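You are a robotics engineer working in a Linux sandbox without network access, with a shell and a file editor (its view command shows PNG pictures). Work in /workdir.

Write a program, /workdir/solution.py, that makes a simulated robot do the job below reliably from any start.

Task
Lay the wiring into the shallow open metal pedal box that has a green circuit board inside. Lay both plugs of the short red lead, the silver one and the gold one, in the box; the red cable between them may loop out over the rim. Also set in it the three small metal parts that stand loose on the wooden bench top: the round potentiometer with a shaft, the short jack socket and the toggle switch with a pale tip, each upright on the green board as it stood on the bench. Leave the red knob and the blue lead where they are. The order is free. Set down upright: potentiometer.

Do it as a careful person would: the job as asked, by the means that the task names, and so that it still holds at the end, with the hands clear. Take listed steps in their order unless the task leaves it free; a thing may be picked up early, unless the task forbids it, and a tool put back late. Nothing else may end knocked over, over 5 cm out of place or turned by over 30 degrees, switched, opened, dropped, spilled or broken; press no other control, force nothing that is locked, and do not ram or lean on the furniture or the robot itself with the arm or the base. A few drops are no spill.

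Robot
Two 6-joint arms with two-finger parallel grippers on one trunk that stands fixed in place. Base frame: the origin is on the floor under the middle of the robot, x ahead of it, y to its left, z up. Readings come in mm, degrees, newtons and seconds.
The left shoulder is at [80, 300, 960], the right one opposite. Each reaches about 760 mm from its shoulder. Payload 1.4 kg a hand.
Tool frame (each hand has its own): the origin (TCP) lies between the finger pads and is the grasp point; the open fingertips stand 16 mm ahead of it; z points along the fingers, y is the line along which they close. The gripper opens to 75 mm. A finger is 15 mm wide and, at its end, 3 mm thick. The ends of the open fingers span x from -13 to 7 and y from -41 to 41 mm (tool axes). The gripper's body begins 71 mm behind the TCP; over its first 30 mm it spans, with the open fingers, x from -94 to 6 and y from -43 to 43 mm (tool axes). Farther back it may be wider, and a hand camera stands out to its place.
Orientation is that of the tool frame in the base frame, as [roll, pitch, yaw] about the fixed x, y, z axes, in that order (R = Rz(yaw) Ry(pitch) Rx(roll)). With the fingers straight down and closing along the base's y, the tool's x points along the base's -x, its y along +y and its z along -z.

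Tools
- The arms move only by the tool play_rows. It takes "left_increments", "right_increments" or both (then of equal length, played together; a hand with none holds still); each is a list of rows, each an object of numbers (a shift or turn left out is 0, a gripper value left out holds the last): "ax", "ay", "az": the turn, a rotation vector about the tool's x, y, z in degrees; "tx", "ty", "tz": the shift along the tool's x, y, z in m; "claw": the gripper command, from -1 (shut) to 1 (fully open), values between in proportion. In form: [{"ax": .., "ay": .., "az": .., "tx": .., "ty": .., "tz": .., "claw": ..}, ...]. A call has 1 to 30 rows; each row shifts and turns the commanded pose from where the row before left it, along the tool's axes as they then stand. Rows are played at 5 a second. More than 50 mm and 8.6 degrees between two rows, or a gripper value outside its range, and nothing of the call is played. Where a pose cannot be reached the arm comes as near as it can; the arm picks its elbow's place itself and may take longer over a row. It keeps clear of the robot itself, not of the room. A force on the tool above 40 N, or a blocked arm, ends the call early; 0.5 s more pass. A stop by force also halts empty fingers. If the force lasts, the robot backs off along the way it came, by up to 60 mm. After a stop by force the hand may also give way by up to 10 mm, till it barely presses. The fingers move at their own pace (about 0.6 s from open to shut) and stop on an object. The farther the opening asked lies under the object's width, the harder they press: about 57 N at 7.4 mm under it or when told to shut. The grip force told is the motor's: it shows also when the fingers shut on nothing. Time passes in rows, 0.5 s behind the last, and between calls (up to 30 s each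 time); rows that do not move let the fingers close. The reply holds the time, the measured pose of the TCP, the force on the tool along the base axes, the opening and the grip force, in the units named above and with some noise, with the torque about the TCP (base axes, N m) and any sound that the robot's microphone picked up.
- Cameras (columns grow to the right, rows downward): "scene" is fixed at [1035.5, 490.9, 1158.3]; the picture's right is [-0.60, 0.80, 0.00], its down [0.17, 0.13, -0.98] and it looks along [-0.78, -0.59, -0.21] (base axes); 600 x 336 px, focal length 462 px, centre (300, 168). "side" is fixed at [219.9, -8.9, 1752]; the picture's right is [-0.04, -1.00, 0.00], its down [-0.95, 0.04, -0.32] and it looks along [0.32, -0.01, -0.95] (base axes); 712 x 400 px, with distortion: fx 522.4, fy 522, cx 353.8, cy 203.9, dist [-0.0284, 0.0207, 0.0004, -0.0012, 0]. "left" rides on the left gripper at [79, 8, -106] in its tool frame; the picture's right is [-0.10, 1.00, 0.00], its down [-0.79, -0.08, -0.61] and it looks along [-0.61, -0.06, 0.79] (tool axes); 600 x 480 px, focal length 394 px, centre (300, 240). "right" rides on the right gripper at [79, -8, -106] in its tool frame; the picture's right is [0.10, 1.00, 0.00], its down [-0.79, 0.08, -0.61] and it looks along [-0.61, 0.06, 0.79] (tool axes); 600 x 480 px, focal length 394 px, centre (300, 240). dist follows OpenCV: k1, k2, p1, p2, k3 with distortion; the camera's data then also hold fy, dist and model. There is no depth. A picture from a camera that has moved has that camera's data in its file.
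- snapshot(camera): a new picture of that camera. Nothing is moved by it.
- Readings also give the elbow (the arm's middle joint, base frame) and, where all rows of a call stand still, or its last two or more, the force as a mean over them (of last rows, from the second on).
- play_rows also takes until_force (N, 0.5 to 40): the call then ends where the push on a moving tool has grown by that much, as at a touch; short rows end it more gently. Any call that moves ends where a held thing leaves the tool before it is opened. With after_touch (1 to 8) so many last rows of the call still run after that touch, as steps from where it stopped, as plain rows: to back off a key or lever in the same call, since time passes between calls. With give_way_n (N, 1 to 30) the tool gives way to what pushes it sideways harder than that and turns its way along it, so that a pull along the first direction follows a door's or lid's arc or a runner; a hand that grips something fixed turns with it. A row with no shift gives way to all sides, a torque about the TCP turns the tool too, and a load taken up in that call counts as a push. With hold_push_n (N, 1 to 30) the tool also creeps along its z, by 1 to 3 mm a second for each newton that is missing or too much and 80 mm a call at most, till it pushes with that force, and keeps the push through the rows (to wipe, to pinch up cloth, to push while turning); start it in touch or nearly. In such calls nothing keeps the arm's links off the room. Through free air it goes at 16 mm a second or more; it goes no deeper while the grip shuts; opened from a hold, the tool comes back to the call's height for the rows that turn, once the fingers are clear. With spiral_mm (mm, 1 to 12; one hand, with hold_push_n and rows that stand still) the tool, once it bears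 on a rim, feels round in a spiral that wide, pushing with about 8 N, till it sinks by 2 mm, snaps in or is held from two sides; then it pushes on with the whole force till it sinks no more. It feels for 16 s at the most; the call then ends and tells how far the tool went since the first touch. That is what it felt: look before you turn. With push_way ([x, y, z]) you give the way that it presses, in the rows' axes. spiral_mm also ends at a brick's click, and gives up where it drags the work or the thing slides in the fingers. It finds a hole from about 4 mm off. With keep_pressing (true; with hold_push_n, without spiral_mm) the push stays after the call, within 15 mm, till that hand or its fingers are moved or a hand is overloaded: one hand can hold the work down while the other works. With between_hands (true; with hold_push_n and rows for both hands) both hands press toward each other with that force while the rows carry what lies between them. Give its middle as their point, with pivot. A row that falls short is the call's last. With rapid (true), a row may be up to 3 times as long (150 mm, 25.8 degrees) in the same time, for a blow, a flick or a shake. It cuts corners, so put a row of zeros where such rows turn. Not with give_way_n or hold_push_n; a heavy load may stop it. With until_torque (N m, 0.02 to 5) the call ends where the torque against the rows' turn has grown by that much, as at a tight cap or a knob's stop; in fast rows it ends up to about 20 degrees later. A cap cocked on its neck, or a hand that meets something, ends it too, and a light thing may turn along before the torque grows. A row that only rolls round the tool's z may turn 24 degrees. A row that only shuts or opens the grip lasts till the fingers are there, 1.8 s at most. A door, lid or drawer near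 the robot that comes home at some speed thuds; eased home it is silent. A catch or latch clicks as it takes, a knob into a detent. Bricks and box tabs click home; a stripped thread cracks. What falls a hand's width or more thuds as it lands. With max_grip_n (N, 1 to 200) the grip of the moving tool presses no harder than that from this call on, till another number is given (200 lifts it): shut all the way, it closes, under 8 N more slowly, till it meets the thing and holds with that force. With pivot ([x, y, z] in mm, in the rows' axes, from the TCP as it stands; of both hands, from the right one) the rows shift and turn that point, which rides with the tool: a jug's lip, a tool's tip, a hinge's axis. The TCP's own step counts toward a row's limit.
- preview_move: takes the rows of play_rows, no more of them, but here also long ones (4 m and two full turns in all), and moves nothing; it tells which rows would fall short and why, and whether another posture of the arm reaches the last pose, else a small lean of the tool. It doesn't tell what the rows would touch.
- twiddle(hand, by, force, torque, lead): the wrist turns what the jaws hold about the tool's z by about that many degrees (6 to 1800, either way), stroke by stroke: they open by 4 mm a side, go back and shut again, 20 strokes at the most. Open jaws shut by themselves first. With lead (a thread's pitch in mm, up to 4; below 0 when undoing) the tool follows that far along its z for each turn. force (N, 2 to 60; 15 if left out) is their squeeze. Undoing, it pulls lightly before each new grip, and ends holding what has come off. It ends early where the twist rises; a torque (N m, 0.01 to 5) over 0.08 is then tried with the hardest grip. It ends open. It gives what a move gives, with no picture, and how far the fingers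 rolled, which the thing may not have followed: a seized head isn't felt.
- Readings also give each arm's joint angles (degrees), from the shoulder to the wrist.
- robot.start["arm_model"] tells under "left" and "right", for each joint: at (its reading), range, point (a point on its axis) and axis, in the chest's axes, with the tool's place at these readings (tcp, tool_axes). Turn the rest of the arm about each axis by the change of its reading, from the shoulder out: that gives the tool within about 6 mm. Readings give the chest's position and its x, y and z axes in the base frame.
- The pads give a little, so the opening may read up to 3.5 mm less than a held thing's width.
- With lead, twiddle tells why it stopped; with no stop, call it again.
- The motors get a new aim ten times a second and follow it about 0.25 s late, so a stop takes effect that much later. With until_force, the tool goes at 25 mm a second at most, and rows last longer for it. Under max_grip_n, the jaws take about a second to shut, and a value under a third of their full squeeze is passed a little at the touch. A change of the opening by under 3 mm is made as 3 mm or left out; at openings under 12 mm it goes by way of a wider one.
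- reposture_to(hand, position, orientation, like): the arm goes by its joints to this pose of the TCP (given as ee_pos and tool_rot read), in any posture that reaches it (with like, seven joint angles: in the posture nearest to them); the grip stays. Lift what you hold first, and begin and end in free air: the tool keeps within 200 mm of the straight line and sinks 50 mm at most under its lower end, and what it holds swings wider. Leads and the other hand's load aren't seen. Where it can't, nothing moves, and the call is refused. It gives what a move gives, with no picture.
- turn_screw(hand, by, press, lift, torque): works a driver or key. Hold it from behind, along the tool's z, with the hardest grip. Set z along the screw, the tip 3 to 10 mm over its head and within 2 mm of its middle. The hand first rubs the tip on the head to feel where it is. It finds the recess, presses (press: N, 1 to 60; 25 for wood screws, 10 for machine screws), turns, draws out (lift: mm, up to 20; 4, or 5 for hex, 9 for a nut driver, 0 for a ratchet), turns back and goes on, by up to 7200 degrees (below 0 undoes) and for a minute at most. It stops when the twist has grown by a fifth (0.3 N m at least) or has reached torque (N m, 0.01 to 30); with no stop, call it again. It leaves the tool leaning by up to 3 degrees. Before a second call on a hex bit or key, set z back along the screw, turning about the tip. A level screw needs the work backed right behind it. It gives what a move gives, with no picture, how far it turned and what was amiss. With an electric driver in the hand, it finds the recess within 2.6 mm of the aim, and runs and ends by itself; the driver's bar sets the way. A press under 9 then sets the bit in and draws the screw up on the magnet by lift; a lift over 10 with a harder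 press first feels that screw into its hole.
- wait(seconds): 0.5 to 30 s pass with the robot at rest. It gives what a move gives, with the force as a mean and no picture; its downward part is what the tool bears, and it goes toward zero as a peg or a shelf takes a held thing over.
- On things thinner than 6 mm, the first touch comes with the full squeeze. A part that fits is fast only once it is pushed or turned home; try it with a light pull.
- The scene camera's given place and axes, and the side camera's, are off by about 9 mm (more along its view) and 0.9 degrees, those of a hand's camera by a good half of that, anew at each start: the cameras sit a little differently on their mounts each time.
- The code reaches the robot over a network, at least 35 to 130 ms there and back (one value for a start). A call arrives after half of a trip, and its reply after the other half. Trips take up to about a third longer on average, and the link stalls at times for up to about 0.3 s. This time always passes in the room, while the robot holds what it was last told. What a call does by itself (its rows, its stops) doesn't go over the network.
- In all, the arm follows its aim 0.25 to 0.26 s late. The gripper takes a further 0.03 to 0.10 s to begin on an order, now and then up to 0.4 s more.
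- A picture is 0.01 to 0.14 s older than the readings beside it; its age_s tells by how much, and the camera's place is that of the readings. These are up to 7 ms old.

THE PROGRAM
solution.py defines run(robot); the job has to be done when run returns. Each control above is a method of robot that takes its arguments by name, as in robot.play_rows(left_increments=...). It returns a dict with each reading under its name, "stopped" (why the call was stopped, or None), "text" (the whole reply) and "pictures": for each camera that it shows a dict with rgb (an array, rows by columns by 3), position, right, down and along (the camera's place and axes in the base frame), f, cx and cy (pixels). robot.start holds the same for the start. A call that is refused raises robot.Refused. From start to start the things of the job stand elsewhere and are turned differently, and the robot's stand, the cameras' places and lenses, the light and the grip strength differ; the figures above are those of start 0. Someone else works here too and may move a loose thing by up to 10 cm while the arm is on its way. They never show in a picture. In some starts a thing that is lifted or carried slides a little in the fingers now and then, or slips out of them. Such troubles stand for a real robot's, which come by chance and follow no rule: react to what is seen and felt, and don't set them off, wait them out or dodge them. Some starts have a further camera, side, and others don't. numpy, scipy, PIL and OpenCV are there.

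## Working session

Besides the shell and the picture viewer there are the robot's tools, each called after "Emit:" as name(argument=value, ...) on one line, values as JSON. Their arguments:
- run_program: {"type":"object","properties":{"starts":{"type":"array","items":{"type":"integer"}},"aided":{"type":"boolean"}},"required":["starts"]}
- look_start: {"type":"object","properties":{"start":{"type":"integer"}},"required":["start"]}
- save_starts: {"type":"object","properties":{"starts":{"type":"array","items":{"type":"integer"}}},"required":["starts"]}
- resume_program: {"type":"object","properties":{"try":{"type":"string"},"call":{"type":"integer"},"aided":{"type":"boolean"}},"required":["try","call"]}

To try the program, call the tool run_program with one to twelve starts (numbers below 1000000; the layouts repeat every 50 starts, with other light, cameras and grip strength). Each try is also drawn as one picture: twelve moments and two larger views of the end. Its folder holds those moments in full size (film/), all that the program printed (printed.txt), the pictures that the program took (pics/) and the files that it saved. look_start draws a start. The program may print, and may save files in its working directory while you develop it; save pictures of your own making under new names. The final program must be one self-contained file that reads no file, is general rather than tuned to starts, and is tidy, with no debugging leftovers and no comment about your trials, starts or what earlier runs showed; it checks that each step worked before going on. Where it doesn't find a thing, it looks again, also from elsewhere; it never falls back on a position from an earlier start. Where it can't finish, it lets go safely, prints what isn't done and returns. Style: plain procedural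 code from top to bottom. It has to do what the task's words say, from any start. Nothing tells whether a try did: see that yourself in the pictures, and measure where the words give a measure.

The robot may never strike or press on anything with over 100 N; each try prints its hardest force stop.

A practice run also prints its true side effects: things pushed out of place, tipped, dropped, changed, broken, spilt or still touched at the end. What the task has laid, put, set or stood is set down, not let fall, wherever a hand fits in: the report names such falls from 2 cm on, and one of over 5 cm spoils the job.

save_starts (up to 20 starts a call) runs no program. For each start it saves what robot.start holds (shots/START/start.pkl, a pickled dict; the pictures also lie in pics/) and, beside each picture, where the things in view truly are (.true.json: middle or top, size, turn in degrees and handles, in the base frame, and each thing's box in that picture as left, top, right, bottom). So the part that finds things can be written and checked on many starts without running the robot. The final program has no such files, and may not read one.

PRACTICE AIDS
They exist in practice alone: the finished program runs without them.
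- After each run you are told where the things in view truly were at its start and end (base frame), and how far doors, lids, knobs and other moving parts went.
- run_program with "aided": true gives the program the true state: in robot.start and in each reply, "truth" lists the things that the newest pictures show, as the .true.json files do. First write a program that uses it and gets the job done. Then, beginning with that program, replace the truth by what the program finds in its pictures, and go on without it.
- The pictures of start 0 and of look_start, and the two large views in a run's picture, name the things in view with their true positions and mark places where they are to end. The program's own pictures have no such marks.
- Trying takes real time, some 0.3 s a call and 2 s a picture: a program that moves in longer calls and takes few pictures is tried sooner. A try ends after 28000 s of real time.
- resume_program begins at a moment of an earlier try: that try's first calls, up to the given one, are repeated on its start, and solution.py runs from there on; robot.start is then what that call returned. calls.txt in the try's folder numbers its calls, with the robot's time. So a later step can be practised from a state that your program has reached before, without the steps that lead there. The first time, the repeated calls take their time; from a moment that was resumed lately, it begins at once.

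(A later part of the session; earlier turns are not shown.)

```bash
cd /workdir && cat src/a_head.py src/b_arm.py
```

```text
"""Lay the red lead's plugs in the pedal box and stand the three loose parts on its board.

Both hands first find the box and calibrate their arm and camera on the board's resistors.
Each thing is then found, gripped, carried, set down and checked with the hand cameras.
Lengths are mm and a pose is (position, rotation matrix). Heights count from BENCH; the
calibration measures how each arm really stands to it.
"""
import itertools

import cv2
import numpy as np
from scipy.optimize import least_squares
from scipy.spatial.transform import Rotation

BENCH = 860.0
UP = np.array([0.0, 0.0, 1.0])
DOWNWARD = np.diag([-1.0, 1.0, -1.0])
SIDE = {"left": 1, "right": -1}

# The box in its own frame: half length, half width and height.
RIM = np.array([60.0, 47.5, 30.0])
BOARD = np.array([50.0, 38.0, 27.5])
RESISTORS = np.array([[36 - 12 * i, 26 - 11 * j, 29.3] for j in range(3) for i in range(7)])
RESISTOR_COLOURS = np.array([(i + j) % 3 for j in range(3) for i in range(7)])
POSTS = np.array([[-30.0, -22.0, 40.0], [30.0, -22.0, 40.0]])

# Each thing is a stack of cylinders (from, to, radius, colour) along its axis; its pose is
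# (origin, axis). Cues are places on the axis whose colour gives it away. It is gripped at
# `grip` on the axis, where it is `width` thick, and needs `room` beside a plug's fingers.
THINGS = {
    "jack": {
        "shape": [(0, 3.7, 8.65, "brown"), (3.7, 16, 4.55, "grey"), (9, 11, 6.4, "metal"), (16, 16.1, 2.8, "dark")],
        "cues": [(14, "grey"), (2, "brown")], "grip": 15.5, "width": 9.5, "room": 19},
    "potentiometer": {
        "shape": [(0, 10.6, 11.8, "metal"), (10.6, 19, 4.4, "brass"), (19, 30, 2.7, "grey")],
        "cues": [(16, "brass"), (29, "grey")], "grip": 31.5, "width": 6, "room": 24},
    "toggle": {
        "shape": [(0, 15.6, 10.5, None), (15.6, 23, 5.55, "metal"), (23, 39.6, 3.5, "pale")],
        "block": [9, 7, 7.8], "cues": [(27, "pale"), (37, "pale")], "grip": 36.5, "width": 7.5, "room": 29},
    "silver plug": {
        "shape": [(-47.2, -20.4, 3.1, "grey"), (-20.4, 19.1, 7.22, "grey"), (19.1, 30, 3.85, "dark"), (30, 41, 3.25, "red")],
        "cues": [(37, "red"), (0, "grey"), (-35, "grey")], "grip": 2, "width": 15},
    "gold plug": {
        "shape": [(-47.2, -20.4, 3.1, "grey"), (-20.4, 19.1, 7.22, "brass"), (19.1, 30, 3.85, "dark"), (30, 41, 3.25, "red")],
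        "cues": [(37, "red"), (0, "brass"), (-35, "grey")], "grip": 2, "width": 15},
}
PARTS = ("jack", "potentiometer", "toggle")
PLUGS = ("silver plug", "gold plug")
PLUG_RADIUS = 7.5
PLUG_GRIPS = {2: 15, -7: 15, -14: 15, 11: 15, -36: 6.5}

# The hand in its tool frame.
TIP = np.array([6.0, 1.0, 16.0])
PAD = np.array([-4.5, 0.0, 8.0])
PAD_END = np.array([2.5, 0.0, 12.5])
CAMERA = np.array([79.0, 0.0, -106.0])

# How far a joint trails its command when it turns backward and forward.
FRICTION = np.radians([[-0.15, -0.45, -0.45, -0.3, -0.22, -0.22], [0.15, 0.8, 0.3, 0.3, 0.22, 0.22]])

ARM = {}
WORLD = {}
SEEN = {}
GOAL = {}
GRIPS = {name: [] for name in THINGS}
PLACED = []
RANDOM = np.random.default_rng(0)


class Trouble(Exception):
    """A step did not work out."""


# ---------------------------------------------------------------- geometry

def rot(vector):
    return cv2.Rodrigues(np.asarray(vector, float))[0]


def unrot(R):
    return Rotation.from_matrix(R).as_rotvec()


def turn(degrees):
    return rot(UP * np.radians(degrees))


def heading(vector):
    return np.degrees(np.arctan2(vector[1], vector[0]))


def wrap(degrees, period=360):
    return (degrees + period / 2) % period - period / 2


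def norm(vectors):
    return np.linalg.norm(vectors, axis=-1)


def unit(vectors):
    return vectors / (norm(vectors)[..., None] + 1e-9)


def level(degrees):
    """Level unit vectors with these headings."""
    angle = np.radians(degrees)
    return np.stack([np.cos(angle), np.sin(angle), np.zeros_like(angle)], -1)


def angle_between(a, b):
    return np.degrees(np.arccos(np.clip((a * b).sum(-1), -1, 1)))


def ramp(value, middle, width):
    return np.clip((value - middle) / width + 0.5, 0, 1)


def tool_axes(azimuth, tilt, lean=0):
    """Fingers pointing `tilt` from the vertical toward `azimuth`; `lean` rolls them about that way."""
    angles = np.stack(np.broadcast_arrays(azimuth, lean, -tilt), -1)
    return Rotation.from_euler("ZXY", angles, degrees=True).as_matrix() @ DOWNWARD


# ---------------------------------------------------------------- arm model

def set_up_arm(hand, start):
    model = start["arm_model"][hand]
    base, shoulder, _, elbow, pitch, yaw, roll = np.array(model["point"]) + start["chest position"]
    axis = np.array(model["axis"][6])
    wrist = roll + axis * ((yaw - roll) @ axis)
    tcp = np.array(model["tcp"]) + start["chest position"]
    arm = ARM[hand] = {
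        "base": np.array([base[0], base[1], shoulder[2]]),
        "links": [norm((shoulder - base)[:2]), norm(elbow - shoulder), norm(pitch - elbow), norm(wrist - pitch)],
        "tcp": np.array(model["tool_axes"]) @ (tcp - wrist),
        "errors": np.zeros(13), "mount": np.zeros(3), "sightings": [], "load": None,
    }
    take_readings(hand, start)
    arm["command"] = arm["read"]
    arm["wrist_limit"] = arm["q"][3] + np.radians(model["range"][4][1] - model["at"][4])


def take_readings(hand, reply):
    arm = ARM[hand]
    R = Rotation.from_euler("xyz", reply[hand + "_tool_rot"], degrees=True).as_matrix()
    arm["read"] = np.array(reply[hand + "_ee_pos"]), R
    arm["q"] = joints(hand, *arm["read"])
    arm["width"] = reply[hand + "_width"]


def joints(hand, p, R):
    """Angles (base, upper arm's rise, elbow bend, wrist bend, yaw, roll) for one pose or many."""
    arm = ARM[hand]
    offset, upper, fore, link = arm["links"]
    w = p - R @ arm["tcp"] - arm["base"]
    base = np.arctan2(w[..., 1], w[..., 0])
    M = R @ DOWNWARD
    c, s = np.cos(base)[..., None], np.sin(base)[..., None]
    outward, across = c * M[..., 0, :] + s * M[..., 1, :], c * M[..., 1, :] - s * M[..., 0, :]
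    lean = -np.arctan2(outward[..., 2], M[..., 2, 2])
    r = norm(w[..., :2]) - offset - link * np.sin(lean)
    z = w[..., 2] + link * np.cos(lean)
    bend = np.arccos(np.clip((r * r + z * z - upper ** 2 - fore ** 2) / (2 * upper * fore), -1, 1))
    rise = np.arctan2(z, r) + np.arctan2(fore * np.sin(bend), upper + fore * np.cos(bend))
    return np.stack([base, rise, bend, rise - bend + np.pi / 2 - lean,
                     -np.arcsin(np.clip(across[..., 2], -1, 1)), np.arctan2(across[..., 0], across[..., 1])], -1)


def forward(hand, q):
    arm = ARM[hand]
    offset, upper, fore, link = arm["links"]
    angles = np.array([q[1], q[1] - q[2], q[1] - q[2] - q[3]])
    lengths = np.array([upper, fore, link])
    plane = rot(UP * q[0])
    R = plane @ rot([0, -angles[2] - np.pi / 2, 0]) @ rot([q[4], 0, 0]) @ rot(UP * q[5]) @ DOWNWARD
    wrist = arm["base"] + plane @ [offset + lengths @ np.cos(angles), 0, lengths @ np.sin(angles)]
    return wrist + R @ arm["tcp"], R


def joint_error(q, errors):
    """True minus read angles: an offset in each joint and the sag of those that bear weight."""
    upper, fore, hand = np.cos([q[1], q[1] - q[2], q[1] - q[2] - q[3]])
    sag = errors[6:9] * [1.0 - upper, fore - 0.8, hand - 0.5]
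    return np.radians(errors[:6] + np.r_[0, sag, 0, 0])


def true_pose(hand, q=None, errors=None):
    arm = ARM[hand]
    q = arm["q"] if q is None else q
    errors = arm["errors"] if errors is None else errors
    p, R = forward(hand, q + joint_error(q, errors))
    return p + UP * errors[9], R


def joints_for(hand, p, R):
    """The angles that will be read when the tool truly has this pose."""
    errors = ARM[hand]["errors"]
    q = joints(hand, p - UP * errors[9], R)
    return q - joint_error(q, errors)


def slack(hand, p, R):
    """Degrees left to the nearest joint limit, for one pose or many; negative out of reach."""
    arm = ARM[hand]
    q = np.degrees(joints(hand, p - UP * arm["errors"][9], R))
    bend = q[..., 2]
    q = q - arm["errors"][:6]
    return np.min([np.minimum(bend, q[..., 2]) - 16, np.degrees(arm["wrist_limit"]) - 3 - q[..., 3],
                   110 - q[..., 1], 140 - q[..., 2], 70 - abs(q[..., 4]), 110 - abs(q[..., 5])], axis=0)


# ---------------------------------------------------------------- motion

def play(robot, hand, poses, width=None, **options):
    """Command these poses one row each; Trouble if the arm is stopped. Fingers narrow only from half way on."""
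    arm, rows = ARM[hand], []
    for (p0, R0), (p, R) in zip([arm["command"]] + poses, poses):
        step = np.r_[R0.T @ (p - p0) / 1000, np.degrees(unrot(R0.T @ R))]
        rows.append(dict(zip(("tx", "ty", "tz", "ax", "ay", "az"), step.tolist())))
    if width is not None:
        rows[len(rows) // 2 if width < arm["width"] else 0]["claw"] = float(np.clip(width / 37.5 - 1, -1, 1))
    for first in range(0, len(rows), 30):
        try:
            reply = robot.play_rows(**{hand + "_increments": rows[first:first + 30]}, **options)
        except robot.Refused as refusal:
            raise Trouble(f"a move of the {hand} arm was refused ({refusal})")
        take_readings(hand, reply)
        arm["command"] = poses[:first + 30][-1]
        if reply["stopped"]:
            arm["command"] = arm["read"]
            raise Trouble(f"the {hand} arm was stopped ({reply['stopped']})")


def leads(hand):
    """How far each joint's command is ahead of its reading."""
    return joints(hand, *ARM[hand]["command"]) - ARM[hand]["q"]


def strain(hand):
    """How far the tool's command is ahead of its reading."""
    return norm(ARM[hand]["command"][0] - ARM[hand]["read"][0])


def ease(robot, hand):
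    """Draw the command back to the arm, so that it hardly pushes any more."""
    shares = np.linspace(1, 4 / strain(hand), int(strain(hand) / 10) + 3)[1:]
    play(robot, hand, [forward(hand, ARM[hand]["q"] + leads(hand) * share) for share in shares])


def run_through(robot, hand, path, width=None):
    """Follow joint waypoints, leading each joint a little to make up for its friction."""
    lead, poses = leads(hand), []
    for before, q in zip([ARM[hand]["q"]] + path, path):
        lead = np.clip(lead + (q - before), *FRICTION)
        poses.append(forward(hand, q + lead))
    play(robot, hand, poses, width)
    if strain(hand) > 28:
        ease(robot, hand)
        raise Trouble(f"the {hand} arm is held up")


def lowest(p, R):
    return np.minimum((p + R @ TIP)[..., 2], (p + R @ CAMERA)[..., 2] - 20)


def raised(hand, q, p, height):
    """Joint angles after the shoulder alone has lifted the tool from p by about this height."""
    return q + np.multiply.outer(height / norm((p - ARM[hand]["base"])[..., :2]), np.eye(6)[1])


def above(hand, p, R, height):
    return true_pose(hand, raised(hand, joints_for(hand, p, R), p, height))


def travel(robot, hand, p, R, width=None, pace=30):
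    """Swing to a pose, never under the lower of the two ends and just over what is in the way."""
    direct = np.linspace(ARM[hand]["q"], joints_for(hand, p, R), 40)
    ps, Rs = map(np.array, zip(*[true_pose(hand, q) for q in direct]))
    lifts = lift_over(hand, ps, Rs, max(ARM[hand]["width"], width or 0))
    lifts = np.minimum(np.maximum.accumulate(lifts), np.maximum.accumulate(lifts[::-1])[::-1])
    lifts = (lifts - np.maximum(norm((ps[:, None] - ps)[..., :2]) - 8, 0)).max(1)
    lifts = np.maximum(lifts, lowest(ps, Rs)[[0, -1]].min() - lowest(ps, Rs))
    path = np.vstack([direct[0], raised(hand, direct, ps, lifts), direct[-1]])
    poses = [true_pose(hand, q) for q in path]
    times = np.cumsum([0] + [max(norm(p1 - p0) / pace, np.degrees(norm(unrot(R1 @ R0.T))) / 5, 1e-6)
                             for (p0, R0), (p1, R1) in zip(poses, poses[1:])])
    shares = np.linspace(0, 1, int(1.25 * times[-1]) + 3)[1:]
    moments = times[-1] * (shares + shares ** 2 * (3 - 2 * shares)) / 2
    run_through(robot, hand, list(np.transpose([np.interp(moments, times, angles) for angles in path.T])), width)


def glide(robot, hand, p, R, width=None, pace=8):
    """Move along a straight line."""
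    p0, R0 = true_pose(hand)
    twist = unrot(R @ R0.T)
    count = int(max(norm(p - p0) / pace, np.degrees(norm(twist)) / 3)) + 1
    shares = np.minimum(np.arange(1, count + 3) / count, 1)
    run_through(robot, hand, [joints_for(hand, p0 + (p - p0) * s, rot(twist * s) @ R0) for s in shares], width)


def nudge(robot, hand, shift):
    """Shift the tool a little by base, shoulder and wrist; the elbow, which moves by fits, is left alone."""
    q, used = ARM[hand]["q"], np.eye(6)[[0, 1, 3]]
    slopes = [(forward(hand, q + joint / 1000)[0] - forward(hand, q)[0]) * 1000 for joint in used]
    step = np.linalg.solve(np.transpose(slopes), shift) @ used
    lead = np.where(step > 0.001, np.maximum(leads(hand), 0.7 * FRICTION[1]), leads(hand))
    lead = np.where(step < -0.001, np.minimum(lead, 0.7 * FRICTION[0]), lead)
    play(robot, hand, [forward(hand, q + lead + step * share) for share in (0.5, 1, 1)])


def settle(robot, hand, p, across, height):
    """Nudge the tool until it rests at a position, within these bounds."""
    for attempt in range(6):
        miss = p - true_pose(hand)[0]
        miss *= abs(miss) > np.array([0.7 * across, 0.7 * across, height])
        if norm(miss[:2]) < across and not miss[2] or strain(hand) > 14:
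            return
        nudge(robot, hand, np.clip(0.8 * miss, -4, 4))


def rise(robot, hand, height):
    """Lift the hand until the readings show that it has gained this height."""
    top = true_pose(hand)[0][2] + height
    for attempt in range(3):
        p, R = true_pose(hand)
        if p[2] < top:
            glide(robot, hand, *above(hand, p, R, top - p[2] + 6), pace=5)


def set_fingers(robot, hand, width, **options):
    """Work the fingers with the arm at rest; their opening afterwards tells what they hold."""
    for attempt in range(2):
        try:
            if strain(hand) > 10:
                ease(robot, hand)
            return play(robot, hand, [ARM[hand]["command"]] * 4, width, **options)
        except Trouble:
            continue


def park(robot, hand):
    travel(robot, hand, ARM[hand]["base"] + [250, 70 * SIDE[hand], 60], tool_axes(10 * SIDE[hand], 25))
```

```bash
cd /workdir && cat src/c_see.py src/d_find.py
```

```text
# ---------------------------------------------------------------- pictures

def camera_pose(hand, view, errors=None):
    """Where the camera truly stood for a view."""
    arm = ARM[hand]
    errors = arm["errors"] if errors is None else errors
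    p, R = true_pose(hand, view["q"], errors)
    return p + R @ (view["offset"] + arm["mount"]), R @ rot(np.radians(errors[10:])) @ view["axes"]


def look(robot, hand):
    """Take a picture once the hand is at rest; a view holds it with its camera and the maps the finders use."""
    take_readings(hand, robot.wait(seconds=1))
    return make_view(hand, robot.snapshot(camera=hand)["pictures"][hand])


def make_view(hand, picture):
    arm = ARM[hand]
    axes = Rotation.from_matrix(np.array([picture[k] for k in ("right", "down", "along")]).T).as_matrix()
    if "camera" not in arm:
        p, R = arm["read"]
        arm["camera"] = R.T @ (picture["position"] - p), R.T @ axes
    offset, mounting = arm["camera"]
    R = axes @ mounting.T
    rgb = cv2.GaussianBlur(picture["rgb"].astype(np.float32), (0, 0), 0.7)
    logs = np.log(rgb + 8)
    red, yellow = logs[..., 0] - logs[..., 1], logs[..., 1] - logs[..., 2]
    lighter = logs[..., 1] - cv2.blur(logs[..., 1], (21, 21))
    view = {
        "hand": hand, "q": joints(hand, picture["position"] - R @ offset, R), "offset": offset, "axes": mounting,
        "f": picture["f"], "centre": np.array([picture["cx"], picture["cy"]]) - 0.5, "width": arm["width"],
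        "rgb": rgb, "green": ramp(-red, 0.25, 0.25) * ramp(yellow, 0.25, 0.15),
        "dots": [ramp(red, 0.4, 0.3), ramp(-yellow, 0, 0.3) * ramp(-red, 0.12, 0.1),
                 ramp(-abs(red - 0.14), -0.24, 0.18) * ramp(yellow, 0.14, 0.1) * ramp(lighter, 0, 0.3)],
    }
    view["eye"], view["R"] = camera_pose(hand, view)
    view["colours"], view["edges"] = colour_maps(red, yellow, logs[..., 1]), edge_maps(rgb)
    return view


def colour_maps(red, yellow, light):
    """How well each pixel fits each colour, judged against the wood in the same picture."""
    wood = (abs(red - 0.33) < 0.22) & (abs(yellow - 0.47) < 0.27)
    wood |= wood.mean() < 0.01
    red, yellow, light = (image - np.median(image[wood]) for image in (red, yellow, light))
    plain = ramp(-abs(red + 0.22), -0.33, 0.15) * ramp(-abs(yellow + 0.25), -0.4, 0.15)
    grey = ramp(-red - yellow, 0.25, 0.25) * plain * ramp(light, -1.1, 0.4)
    return {
        "wood": ramp(-np.hypot(red, yellow), -0.16, 0.1) * ramp(light, -1.1, 0.4),
        "grey": grey, "metal": np.maximum(grey, 0.4 * plain), "pale": grey * ramp(light, -0.5, 0.6),
        "brass": ramp(yellow, 0.15, 0.2) * ramp(-abs(red - 0.05), -0.3, 0.15),
        "brown": ramp(red, -0.03, 0.15) * ramp(-red, -0.45, 0.2) * ramp(-light, 0.4, 0.4),
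        "dark": ramp(-light, 0.5, 0.5) * plain, "red": ramp(red, 0.35, 0.3),
    }


def edge_maps(rgb):
    """Each pixel's edge as a vector of twice its direction, sharp and blurred."""
    red, green, blue = cv2.split(np.log(rgb + 20))
    layers = np.dstack([(red + green + blue) / 3, 1.5 * (red - green), 1.5 * (green - blue)])
    gx, gy = (cv2.Sobel(layers, cv2.CV_32F, *order, scale=1 / 8) for order in ((1, 0), (0, 1)))
    xx, yy, xy = (gx * gx).sum(-1), (gy * gy).sum(-1), (gx * gy).sum(-1)
    sharp = np.dstack([yy - xx, -2 * xy]) / (xx + yy + 0.03 ** 2)[..., None]
    return sharp, cv2.GaussianBlur(sharp, (0, 0), 1.8)


def project(view, points):
    local = (np.asarray(points) - view["eye"]) @ view["R"]
    return local[..., :2] / np.maximum(local[..., 2:], 1) * view["f"] + view["centre"]


def on_plane(view, pixels, z):
    flat = (np.asarray(pixels, float) - view["centre"]) / view["f"]
    rays = np.concatenate([flat, np.ones_like(flat[..., :1])], -1) @ view["R"].T
    return view["eye"] + rays * (z - view["eye"][2]) / np.minimum(rays[..., 2:], -1e-3)


def sample(image, pixels):
    """The image's values at any array of pixel places; zero outside the picture."""
    count = pixels.size // 2
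    grid = np.resize(np.float32(pixels), (count // 256 + 1, 256, 2))
    values = cv2.remap(image, grid, None, cv2.INTER_LINEAR).reshape((-1,) + image.shape[2:])
    return values[:count].reshape(pixels.shape[:-1] + image.shape[2:])


def look_pose(hand, target, distance, swivel=0, least_tilt=0):
    """The steepest pose in reach, if any, that shows the target where the fingers leave the picture free."""
    azimuth = heading(target - ARM[hand]["base"]) + swivel
    for extra in range(0, 200, 20):
        for tilt in range(least_tilt, 50, 3):
            R = tool_axes(azimuth, tilt)
            p = target - R @ (CAMERA + (distance + extra) * np.array([-0.34, 0, 0.94]))
            if lowest(p, R) > BENCH + 95 and slack(hand, p, R) > 4:
                return p, R
    return None


def look_at(robot, hand, target, distance, swivel=0, least_tilt=0, width=0):
    pose = look_pose(hand, np.asarray(target, float), distance, swivel, least_tilt)
    if pose is None:
        raise Trouble(f"the {hand} hand cannot look at {np.round(target)}")
    travel(robot, hand, *pose, width)
    return look(robot, hand)


# ---------------------------------------------------------------- the box and the calibration

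def guess_board(view):
    """Rough poses of the box, best first, from matching the board's pattern to the large green patches."""
    _, _, stats, middles = cv2.connectedComponentsWithStats((view["green"] > 0.5).astype(np.uint8))
    grid = np.mgrid[-55:56, -55:56][::-1].transpose(1, 2, 0) * 2.0
    guesses = []
    for patch, lift in itertools.product(1 + np.argsort(-stats[1:, 4])[:2], (-25, 0, 25)):
        middle = on_plane(view, middles[patch], BENCH + BOARD[2] + lift)
        if stats[patch, 4] < 300 or norm(middle - view["eye"]) > 700:
            continue
        pixels = project(view, middle + np.pad(grid, ((0, 0), (0, 0), (0, 1))))
        top = np.dstack([sample(image, pixels) for image in [view["green"]] + view["dots"]])
        top[..., 1:] *= cv2.blur(top[..., 0], (9, 9))[..., None] > 0.3
        for yaw, pattern in board_patterns():
            _, score, _, at = cv2.minMaxLoc(cv2.matchTemplate(top, pattern, cv2.TM_CCORR))
            guesses.append((score, middle + np.r_[(np.array(at) - 20) * 2, -BOARD[2]], turn(yaw)))
    return [guess[1:] for guess in sorted(guesses, key=lambda guess: -guess[0])[:4]]


def board_patterns():
    if "patterns" not in WORLD:
        grid = np.mgrid[-35:36, -35:36][::-1].transpose(1, 2, 0) * 2.0
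        WORLD["patterns"] = []
        for yaw in range(0, 360, 6):
            local = grid @ turn(yaw)[:2, :2]
            spots = np.exp(-((local[:, :, None] - RESISTORS[:, :2]) ** 2 / [32, 18]).sum(-1))
            layers = [np.clip((BOARD[:2] - abs(local)).min(-1) / 4, -1, 1)]
            layers += [spots @ (2.0 + 4 * (RESISTOR_COLOURS == colour)) - 1 for colour in range(3)]
            WORLD["patterns"].append((yaw, np.dstack(layers).astype(np.float32)))
    return WORLD["patterns"]


def board_marks(view, p, R, reach):
    """Resistors and board edges near their expected places: (model point, direction, pixel) each."""
    marks = []
    disc = np.mgrid[-12:13, -12:13].reshape(2, -1).T / 12
    for point, colour in zip(RESISTORS, RESISTOR_COLOURS):
        middle = project(view, p + R @ point)
        steps = project(view, p + (point + np.eye(3)) @ R.T) - middle
        spread = steps * np.array([[4 + reach], [1.5 + reach], [1.5]])
        window = np.linalg.cholesky(2 * spread.T @ spread + 2 * np.eye(2))
        pixels = middle + disc @ window.T
        weight = sample(view["dots"][colour], pixels) * (norm(disc) < 1)
        area = sum(abs(np.linalg.det(steps[pair])) * size for pair, size in (([0, 1], 24), ([0, 2], 24), ([1, 2], 9)))
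        if 0.35 < weight.sum() * np.linalg.det(window) / 144 / area < 1.7:
            marks += [(point, direction, weight @ pixels / weight.sum()) for direction in np.eye(2)]
    green = np.maximum(view["rgb"][..., 1] - view["rgb"][..., 0], 0) * cv2.dilate(view["green"], np.ones((5, 5)))
    eye = R.T @ (view["eye"] - p)
    for axis, sign, share in itertools.product((0, 1), (-1, 1), np.linspace(-0.9, 0.9, 9)):
        if eye[2] - BOARD[2] < 0.55 * (sign * eye[axis] - BOARD[axis]):
            continue
        point = BOARD * ([sign, share, 1] if axis == 0 else [share, sign, 1])
        at, along, out = project(view, p + (point + [np.zeros(3), np.eye(3)[1 - axis], np.eye(3)[axis] * sign]) @ R.T)
        along = (along - at) / norm(along - at)
        out = out - at - along * (along @ (out - at))
        steps = np.arange(-int(norm(out) * reach * 2 + 3), int(norm(out) * reach * 2 + 3) + 0.1, 0.5)
        out /= norm(out)
        pixels = at + steps[:, None] * out + np.arange(-2, 3)[:, None, None] * along
        profile = sample(green, pixels).mean(0)
        drop = profile[:-2] - profile[2:]
        if inside(view, pixels).all() and drop.max() > 5 and profile[-1] < 0.5 * profile[0]:
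            weight = np.maximum(drop - 0.6 * drop.max(), 0) * (abs(np.arange(len(drop)) - drop.argmax()) < 4)
            marks.append((point, out, at + out * (weight @ steps[1:-1]) / weight.sum()))
    return [np.array(column) for column in zip(*marks)]


def inside(view, pixels):
    return ((pixels > 1) & (pixels < np.array(view["rgb"].shape[1::-1]) - 2)).all(-1)


def fit_board(view, p, R, stiffness=0.07):
    """Refine a pose of the box; gives the pose and how many marks agree with it."""
    for reach in (4, 3, 2, 1, 1):
        marks = board_marks(view, p, R, reach)
        if not marks or len(marks[0]) < 12:
            return p, R, 0
        points, directions, pixels = marks

        def misses(x):
            seen = project(view, p + x[:3] + points @ (rot(x[3:] / 100) @ R).T)
            return np.r_[((seen - pixels) * directions).sum(1), x * [0.07, 0.07, 0.07, stiffness, stiffness, 0.07]]

        fit = least_squares(misses, np.zeros(6), loss="cauchy", f_scale=0.6 * reach)
        p, R = p + fit.x[:3], rot(fit.x[3:] / 100) @ R
    return p, R, int((abs(fit.fun[:-6]) < 0.8).sum())


def find_board(view, enough=52):
    for p, R in guess_board(view):
        p, R, count = fit_board(view, p, R)
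        if count >= enough and R[2, 2] > 0.98:
            return p, R
    return None


def measure_fingers(views):
    """Shift of the camera on its mount, from the fingertips that stay dark in all views; None if unclear."""
    view, brightest = views[-1], np.max([view["rgb"] for view in views], axis=(0, 3))
    tips = np.array([[TIP[0], sign * (view["width"] / 2 + TIP[1]), TIP[2]] for sign in (-1, 1)])
    onboard = dict(view, eye=view["offset"], R=view["axes"])
    seen = []
    for tip in tips:
        left, top = np.round(project(onboard, tip)).astype(int) - 45
        patch = cv2.resize(brightest[top:top + 91, left:left + 91], None, fx=3, fy=3)
        ground, finger = np.percentile(patch[:90], 30), np.percentile(patch[-40:], 10)
        _, labels, stats, _ = cv2.connectedComponentsWithStats((patch < 0.3 * ground + 0.7 * finger).astype(np.uint8))
        if ground < 1.7 * finger or len(stats) < 2:
            return None
        pixels = np.argwhere(labels == 1 + stats[1:, 4].argmax())[:, ::-1] / 3 + [left - 1 / 3, top - 1 / 3]
        reach = pixels @ -np.array([0.1 * SIDE[view["hand"]], 1]) / 1.005
        end = pixels[reach > reach.max() - 2]
        if not 2.5 < np.ptp(end[:, 0]) < 10 or end[:, 1].min() < top + 2:
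            return None
        seen.append(end.mean(0) - [0, 1])
    fit = least_squares(lambda x: (project(onboard, tips - x) - seen).ravel(), np.zeros(3))
    return fit.x if abs(fit.fun).max() < 3.5 and norm(fit.x) < 35 else None


def fit_calibration():
    """Fit the joint errors of both arms and the box's place to all sightings; gives the worst misfit."""
    hands = [hand for hand in ARM if ARM[hand]["sightings"]]
    spread = np.array([0.7, 1.2, 1.5, 2.5, 2.5, 2.5, 1.2, 1.2, 1.2, 6, 0.5, 0.5, 0.5])
    p0, R0 = WORLD["box"]

    def misses(x):
        p, R = p0 + [x[0], x[1], 0], turn(x[2]) @ R0
        out = []
        for hand, errors in zip(hands, x[3:].reshape(-1, 13)):
            for view, (seen_p, seen_R) in ARM[hand]["sightings"]:
                eye, axes = camera_pose(hand, view, errors)
                out += [(eye + axes @ seen_p - p - UP * BOARD[2]) / 1.2, np.degrees(unrot(axes @ seen_R @ R.T)) / 0.3]
        return np.r_[np.ravel(out), (x[3:].reshape(-1, 13) / spread).ravel()]

    fit = least_squares(misses, np.concatenate([np.zeros(3)] + [ARM[hand]["errors"] for hand in hands]))
    WORLD["box"] = p0 + [fit.x[0], fit.x[1], 0], turn(fit.x[2]) @ R0
    for hand, errors in zip(hands, fit.x[3:].reshape(-1, 13)):
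        ARM[hand]["errors"] = errors
    return abs(fit.fun[:-13 * len(hands)]).max()


def add_sighting(view):
    """Use a view of the box for the calibration, beginning afresh if it contradicts the others."""
    box = find_board(view)
    if box is None:
        return False
    p, R = box
    seen = view["R"].T @ (p + R[:, 2] * BOARD[2] - view["eye"]), view["R"].T @ R
    arm, errors = ARM[view["hand"]], {hand: ARM[hand]["errors"] for hand in ARM}
    arm["sightings"].append((view, seen))
    if "box" not in WORLD or fit_calibration() > 9:
        for hand in ARM:
            ARM[hand].update(errors=errors[hand], sightings=[])
        arm["sightings"].append((view, seen))
        WORLD["box"] = np.r_[p[:2], BENCH], turn(heading(R[:, 0]))
        fit_calibration()
    return True


def calibrate(robot, hand):
    arm = ARM[hand]
    places = [[x, y * SIDE[hand], BENCH] for y in (0, -120, 120) for x in (540, 440, 640)]
    if "box" in WORLD:
        places.insert(0, WORLD["box"][0])
    if not any(add_sighting(look_at(robot, hand, place, 340)) for place in places):
        raise Trouble("the box is not to be found")
    views, mount = [], None
    for distance, swivel, tilt in ((220, 0, 0), (240, 25, 15), (240, -25, 15), (260, 0, 30), (300, 15, 0), (300, -15, 0),
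                                   (200, 10, 25), (200, -10, 25), (200, 40, 0), (200, -40, 0)):
        views.append(look_at(robot, hand, WORLD["box"][0] + UP * BOARD[2], distance, swivel, tilt, 75))
        add_sighting(views[-1])
        if len(views) > 3 and mount is None:
            mount = measure_fingers(views)
        if len(arm["sightings"]) > 3 and mount is not None:
            break
    if len(arm["sightings"]) < 2:
        raise Trouble(f"the {hand} arm cannot be calibrated")
    if mount is not None:
        arm["mount"] = mount
    fit_calibration()
    note('calibrated', hand, len(views), len(arm["sightings"]), mount, arm["errors"], fit_calibration())


# ---------------------------------------------------------------- finding the things

def probes(name):
    """Points on a thing's outline with their directions, and points on each cylinder's skin.

    They are given along the picture's plane, toward the camera and along the thing's axis.
    """
    thing = THINGS[name]
    if "probes" not in thing:
        points, tangents, skins = [], [], []
        for low, high, radius, colour in thing["shape"]:
            if colour is None:
                continue
            count = int((high - low) / 2.5)
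            for z, side in itertools.product(np.linspace(low, high, 2 * count + 1)[1::2], (-1, 1)):
                points.append([side * radius, 0, z])
                tangents.append(UP)
            for z, angle in itertools.product((low, high), np.linspace(5, 365, int(radius / 1.6 + 1.5) * 4, False)):
                points.append(radius * level(angle) + UP * z)
                tangents.append(level(angle + 90))
            skin = [radius * level(np.r_[55, 90, 125]) + UP * z for z in np.linspace(low, high, 7)[1::2] if count]
            skin += [0.7 * radius * level(np.arange(0, 360, 60)) + UP * z for z in (low - 0.1, high + 0.1)]
            skins.append((np.vstack(skin).astype(np.float32), colour))
        thing["probes"] = np.float32(points), np.float32(tangents), skins
        thing["block probes"] = block_probes(np.array(thing.get("block", UP)))
    return thing["probes"]


def unhidden(name, points, rise):
    """Which probes the thing does not hide itself; `rise` is the view's share along its axis."""
    rise = np.where(abs(rise) < 1e-3, 1e-3, rise).astype(np.float32)[:, None]
    run = np.sqrt(np.maximum(1 - rise * rise, 1e-6))
    across, toward, z = points.T
    free = True
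    for low, high, radius, _ in THINGS[name]["shape"]:
        half = np.sqrt(np.maximum((radius - 0.3) ** 2 - across ** 2, 0))
        first, second = (low - z) / rise, (high - z) / rise
        enter = np.maximum(np.maximum(np.minimum(first, second), (-half - toward) / run), 0)
        free &= np.minimum(np.maximum(first, second), (half - toward) / run) - enter < 0.3
    return free


def block_probes(half):
    """Points on the edges of a block, with their directions and the two faces that meet there."""
    signs = list(itertools.product(range(3), (-1, 1), (-1, 1), (-0.75, -0.25, 0.25, 0.75)))
    return np.float32([[half * (np.roll([share, a, b], axis) + UP), np.eye(3)[axis], np.roll([0, a, b], axis)]
                       for axis, a, b, share in signs]).transpose(1, 0, 2)


def match(view, name, p, u, spin=None, blurred=False, coloured=True):
    """How well the thing's outline and colours agree with the picture at each of many poses, 0 to 1."""
    points, tangents, skins = probes(name)
    origin, axis = np.float32((p - view["eye"]) @ view["R"]), np.float32(u @ view["R"])
    side = unit(np.cross(origin, axis))
    frame = np.stack([side, np.cross(side, axis), axis], 1)
    rise = -(axis * unit(origin)).sum(1)

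    def flatten(places, axes):
        local = origin[:, None] + places @ axes
        return local[..., :2] / np.maximum(local[..., 2:], 1)

    def outline(places, directions, axes, shown):
        flat, way = flatten(places, axes), directions @ axes
        dx, dy = np.moveaxis(way[..., :2] - flat * way[..., 2:], -1, 0)
        length = np.hypot(dx, dy) + 1e-6
        edge = sample(view["edges"][blurred], flat * view["f"] + view["centre"])
        agreement = (edge[..., 0] * (dx * dx - dy * dy) + 2 * edge[..., 1] * dx * dy) / length
        return np.array([(shown * agreement).sum(1), (shown * length).sum(1)])

    sums = outline(points, tangents, frame, unhidden(name, points, rise))
    if spin is not None and "block" in THINGS[name]:
        points, tangents, faces = THINGS[name]["block probes"]
        turned = np.float32(Rotation.from_rotvec(np.outer(spin, UP)).as_matrix()) @ frame
        eye = -origin[:, None] @ turned.transpose(0, 2, 1)
        sums += outline(points, tangents, turned, ((eye - points) * faces > 0).any(-1))
    score = np.maximum(sums[0] / sums[1], 0)
    for skin, colour in skins if coloured else []:
        free = unhidden(name, skin, rise)
        fits = sample(view["colours"][colour], flatten(skin, frame) * view["f"] + view["centre"])
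        score *= np.clip(((fits * free).sum(1) + 0.6) / (free.sum(1) + 1) / 0.6, 0.1, 1) ** (1 / len(skins))
    return score


def refine(view, name, p, u, shift, lean):
    """Best pose near a guess, with its score; `shift` and `lean` are how far origin and axis may be off."""
    scale = np.r_[shift, np.radians(lean)]
    middle, spread, spin = np.zeros(6), np.eye(6), None
    for step in range(12):
        tries = middle + RANDOM.normal(size=(400 if step < 2 else 150, 6)) @ spread.T
        tries[0] = middle
        ps, us = p + tries[:, :3] * scale[:3], unit(u + tries[:, 3:] * scale[3:])
        if step > 1:
            spins = np.radians(np.arange(0, 180, 3))
            spin = np.full(len(ps), spins[match(view, name, ps[[0] * 60], us[[0] * 60], spins, step < 5, False).argmax()])
        scores = match(view, name, ps, us, spin, step < 4, step < 4)
        order = np.argsort(0.004 * (tries ** 2).sum(1) - scores)
        best = tries[order[:20]]
        spread = np.linalg.cholesky((best - middle).T @ (best - middle) / 20 + 1e-3 * np.eye(6))
        middle = best[:8].mean(0)
    return ps[order[0]], us[order[0]], match(view, name, ps, us, spin)[order[0]]


def rest_poses(name):
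    """Heights of the origin over the floor, with the axes the thing may have there."""
    if name in PLUGS:
        return [(PLUG_RADIUS, axis) for axis in level(np.arange(0, 360, 8))]
    return [(0, UP)]


def search(view, name, middle, radius):
    """The best pose of a thing resting on the bench or the board near a place, with its score."""
    grid = np.mgrid[-radius:radius:2.5, -radius:radius:2.5, :1].reshape(3, -1).T
    grid = grid[norm(grid) < radius] + np.r_[middle[:2], BENCH]
    grid[over_box(grid) > 0, 2] += BOARD[2]
    around = project(view, grid[:, None] + 24 * level(np.arange(0, 360, 30)))
    likely = (sample(view["colours"]["wood"], around).mean(1) > 0.35) | (over_box(grid) > 0)
    for other in set(SEEN) - {name}:
        likely &= norm(grid - SEEN[other][0]) > 12
    grid = grid[likely & inside(view, project(view, grid + UP * 8)) & (norm(grid - view["eye"]) < 480)]
    cues = [(z, cv2.dilate(view["colours"][colour], np.ones((7, 7)))) for z, colour in THINGS[name]["cues"]]
    poses = [np.zeros((0, 6))]
    for height, axis in rest_poses(name):
        places = grid + UP * height
        for z, colour in cues:
            places = places[sample(colour, project(view, places[:, None] + z * axis))[:, 0] > 0.5]
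        poses.append(np.c_[places, np.tile(axis, (len(places), 1))])
    poses = np.vstack(poses)
    found = [(None, None, 0)]
    if len(poses):
        chunks = np.array_split(poses, len(poses) // 2000 + 1)
        scores = np.concatenate([match(view, name, chunk[:, :3], chunk[:, 3:], blurred=True) for chunk in chunks])
        while len(found) < 5 and scores.max() > 0.08:
            p, u = poses[scores.argmax()].reshape(2, 3)
            found.append(refine(view, name, p, u, (2, 2, 1.5 if over_box(p) < 0 else 0.8), (4, 4, 4) if name in PLUGS else (0, 0, 0)))
            scores[norm(poses[:, :3] - p) < 8] = 0
    return max(found, key=lambda pose: pose[2])


def over_box(points):
    """How far places lie inside the box's rim; negative outside."""
    p, R = WORLD["box"]
    return (RIM[:2] - abs((points - p) @ R)[..., :2]).min(-1)
```

```bash
cd /workdir && cat src/e_plan.py
```

```text
# ---------------------------------------------------------------- planning

def surface(name, p, u):
    """Points all over a thing."""
    side = unit(np.cross(u, [0.6, 0.7, 0.4]))
    ring = level(np.arange(0, 360, 45)) @ [side, np.cross(u, side), u]
    return np.vstack([p + z * u + radius * ring for low, high, radius, _ in THINGS[name]["shape"]
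                      for z in np.linspace(low, high, int((high - low) / 8) + 2)])


def obstacles(without=None):
    """Points on the box and on all known things but one."""
    p, R = WORLD["box"]
    edge = np.array([[a, b] for a in np.linspace(-1, 1, 19) for b in (-1, 1)])
    walls = [np.c_[RIM[:2] * sides, np.full(len(edge), z)] for sides in (edge, edge[:, ::-1]) for z in (14, RIM[2])]
    points = p + np.vstack(walls + [POSTS + 3 * level(angle) for angle in (0, 90, 180, 270)]) @ R.T
    return np.vstack([points] + [surface(name, *SEEN[name]) for name in SEEN if name != without])


def beside(points, p, u, first, last):
    """Level distance of points from the stretch of the line p + s * u between two values of s."""
    offset = points - p
    along = np.clip((offset * u).sum(-1), first, last)
    return norm((offset - along[..., None] * u)[..., :2])


def hand_room(p, R, width, points):
    """Distance from the hand at each of many poses to the nearest of the points."""
    local = np.float32(points - p[:, None]) @ np.float32(R)
    x, y, z = np.moveaxis(local, -1, 0)
    back = np.interp(z, [-71, -48, -28, -3, 16], [-94, -90, -50, -25, -8])
    thickness = np.interp(z, [-50, -40, -3, 16], [32, 27, 8, 3])
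    fingers = np.max([x - 7 - 40 * ramp(-z, 100, 20), 0.7 * (back - x),
                      0.9 * (abs(y) - width / 2 - thickness), z - TIP[2]], axis=0)
    return np.minimum(fingers, norm(local - CAMERA) - 17).min(1)


def distance_to(name, p, u, points):
    along = (points - p) @ u
    aside = norm(points - p - along[..., None] * u)
    return np.min([np.max([low - along, along - high, aside - radius], axis=0)
                   for low, high, radius, _ in THINGS[name]["shape"]], axis=0)


def lift_over(hand, p, R, width):
    """How far each of many poses has to rise for the hand and its load to clear the known things."""
    lifts, load = np.zeros(len(p)), ARM[hand]["load"]
    if "box" in WORLD and lowest(p, R).min() < BENCH + 120:
        points = obstacles(load and load[0])
        for lift in range(0, 100, 4):
            room = hand_room(p + UP * lift, R, width, points)
            if load:
                room = np.minimum(room, distance_to(*load, (points - UP * lift - p[:, None]) @ R).min(1))
            lifts[room < 9] = lift + 4
    return lifts


def plan_hand(hand, name, target, in_hand, width, misfit):
    """The pose of least cost that brings a point of the hand to a target: (cost, position, axes)."""
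    choices = range(-72, 73, 4), range(24, 59, 2), (-24, -17, -10, -5, 0, 5, 10, 17, 24)
    swivel, tilt, lean = np.reshape(np.meshgrid(*choices), (3, -1))
    R = tool_axes(heading(target - ARM[hand]["base"]) + swivel, tilt, lean)
    p = target - R @ in_hand
    reach = slack(hand, p, R)
    cost = misfit(R, tilt) + 0.04 * abs(swivel) + 0.2 * abs(lean) + 0.3 * np.maximum(14 - reach, 0)
    cost += 0.01 * np.maximum(50 - np.degrees(joints(hand, p, R)[:, 2]), 0) ** 2
    cost[(reach < 2) | ((p + R @ CAMERA)[:, 2] < BENCH + 33)] = np.inf
    best = np.argsort(cost)[:1800]
    room = hand_room(p[best], R[best], width, obstacles(name))
    cost = cost[best] + np.maximum(9 - room, 0) + 4 * np.maximum(3 - room, 0)
    if cost.min() == np.inf:
        raise Trouble(f"the {hand} arm does not reach {np.round(target)}")
    return cost.min(), p[best[cost.argmin()]], R[best[cost.argmin()]]


def pad(name):
    """The point of the fingers that goes to a thing's grip point: their very end for low things."""
    return PAD_END if THINGS[name]["grip"] < 20 else PAD


def grip_point(name):
    p, u = SEEN[name]
    return p + u * THINGS[name]["grip"]


def plan_grasp(hand, name, wanted_tilt):
    """Cost, axes and opening of the hand for gripping a thing across its axis, from a side not yet tried."""
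    u = SEEN[name][1]

    def misfit(R, tilt):
        skew = abs(angle_between(R[:, :, 1], u) - 90)
        again = sum(np.maximum(28 - angle_between(R[:, :, 1], way), 0) for way, _ in GRIPS[name])
        return skew * (0.1 + skew / 50 if name in PLUGS else 2) + 0.03 * (tilt - wanted_tilt) ** 2 + 0.2 * again

    plans = []
    for spare, penalty in ((22, 0), (15, 3), (9, 8)):
        width = THINGS[name]["width"] + spare
        cost, _, R = plan_hand(hand, name, grip_point(name), pad(name), width, misfit)
        plans.append((cost + penalty, R, width))
    return min(plans, key=lambda plan: plan[0])


def choose_grip(hand, name):
    """Settle where to grip a plug: at its middle, unless that was tried or there is more room nearer an end."""
    costs = {}
    for place, width in PLUG_GRIPS.items():
        THINGS[name].update(grip=place, width=width)
        again = sum(place == earlier for _, earlier in GRIPS[name])
        costs[place] = plan_grasp(hand, name, 40)[0] + 0.3 * abs(place - 2) + 6 * again
    place = min(costs, key=costs.get)
    THINGS[name].update(grip=place, width=PLUG_GRIPS[place])
    note('grip', name, {k: round(float(v), 1) for k, v in costs.items()})


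def plan_release(hand, name, origin, axis, p, u):
    """The pose of the hand that gives the thing in it the pose (p, u)."""
    now = true_pose(hand)[1]

    def misfit(R, _):
        return (0.05 if name in PLUGS else 0.2) * angle_between(R @ axis, u) ** 2 + 0.02 * angle_between(R[:, :, 1], now[:, 1])

    return plan_hand(hand, name, p, origin, THINGS[name]["width"] + 10, misfit)[1:]


def plan_tilt(hand, name, p, u):
    """The tilt at which to grip a thing so that the hand can give it the pose (p, u)."""
    def misfit(R, tilt):
        return 0.02 * (tilt - 36) ** 2 + abs(angle_between(R[:, :, 1], u) - 90)

    R = plan_hand(hand, name, p + u * THINGS[name]["grip"], pad(name), THINGS[name]["width"] + 10, misfit)[2]
    return angle_between(R[:, 2], -UP)


def layout_gaps(poses):
    """For arrangements of the five things, how far each may be off before it meets something or leaves the board."""
    box, R = WORLD["box"]
    posts = box + POSTS @ R.T
    radius = {name: THINGS[name]["shape"][0][2] for name in PARTS}

    def inset(points, outline):
        return (outline[:2] - abs((points - box) @ R)[..., :2]).min(-1)

    def left_of_silver(points):
        return np.cross(way, points - silver)[..., 2]

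    (silver, way), (p, u) = (poses[plug] for plug in PLUGS)
    rooms = (-46, 7), (-20, 14), (THINGS[PLUGS[1]]["grip"] - 2, 19), (20, 14), (50, 14)
    gaps = [-left_of_silver(p + s * u) - room for s, room in rooms]
    for name, other in itertools.combinations(PARTS, 2):
        gaps.append(norm((poses[name][0] - poses[other][0])[..., :2]) - radius[name] - radius[other])
    for name in PARTS:
        p = poses[name][0]
        gaps += [inset(p, BOARD) - radius[name] + 4, left_of_silver(p)]
        gaps += [norm((p - post)[..., :2]) - radius[name] - 2.5 for post in posts]
        gaps.append(beside(p, silver + 28 * way, way @ turn(-42), 0, 70) - radius[name] - 8)
    for plug in PLUGS:
        (p, u), grip = poses[plug], THINGS[plug]["grip"]
        gaps += [inset(p + s * u, BOARD) + 1 for s in (-15, 10)]
        gaps += [inset(p + s * u, RIM) - room for s, room in ((-46, 2), (grip + 4, 14), (20, 6))]
        for post in posts:
            gaps.append(beside(post, p, u, grip - 5, grip + 12) - 14)
            gaps += [beside(post, p, u, -17, 17) - 9, beside(post, p, u, -46, 70) - 5]
        for name in PARTS:
            gaps.append(beside(poses[name][0], p, u, grip - 14, grip) - THINGS[name]["room"])
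            gaps.append(beside(poses[name][0], p, u, -46, 80) - radius[name] - 5)
    return np.array(np.broadcast_arrays(*gaps))


def layout_cost(names, genes):
    """Poses and cost of arrangements; the genes are a place on the board and a heading for each thing."""
    box, R = WORLD["box"]
    poses = dict(SEEN)
    cost = 0
    for name, gene in zip(names, np.moveaxis(genes, 1, 0)):
        p = box + gene[:, :2] @ R[:, :2].T + UP * BOARD[2]
        if name in PLUGS:
            poses[name] = p + UP * (PLUG_RADIUS + 1), level(gene[:, 2])
            axes = tool_axes(gene[:, 2], 46)
            cost += np.maximum(22 - slack("right", p + UP * 32 - axes @ PAD_END, axes), 0) ** 2 / 100
            cost += ((gene[:, 2] - 8) / 35) ** 2
        else:
            poses[name] = p, np.tile(UP, (len(p), 1))
            cost += np.maximum(norm((p - ARM["left"]["base"])[:, :2]) - 620, 0) ** 2 / 2000
    cost += (angle_between(*(poses[plug][1] for plug in PLUGS)) / 22) ** 2
    return poses, cost + (np.logaddexp(0, (5 - layout_gaps(poses)) / 2) ** 2).sum(0)


def plan_layout(movable=None):
    """Poses on the board for the things outside the box and for `movable`, with the least gap they leave.

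    It is the best arrangement of several populations that are evolved side by side.
    """
    names = [name for name in THINGS if name == movable or name not in SEEN or over_box(SEEN[name][0]) < 0]
    if not names:
        return {}, np.inf
    spread = np.r_[BOARD[:2], 50]
    genes = RANDOM.uniform(-1, 1, (16, 100, len(names), 3)) * spread
    for generation in range(70):
        poses, cost = layout_cost(names, genes.reshape(-1, len(names), 3))
        best = np.argsort(cost.reshape(16, -1), axis=1)[:, :10].repeat(10, axis=1)
        changes = RANDOM.normal(size=genes.shape) * (RANDOM.random(genes.shape) < 0.3)
        genes = genes[np.arange(16)[:, None], best] + changes * spread * 0.6 * 0.945 ** generation
    layout = {name: (poses[name][0][cost.argmin()], poses[name][1][cost.argmin()]) for name in names}
    return layout, layout_gaps(SEEN | layout).min()
```

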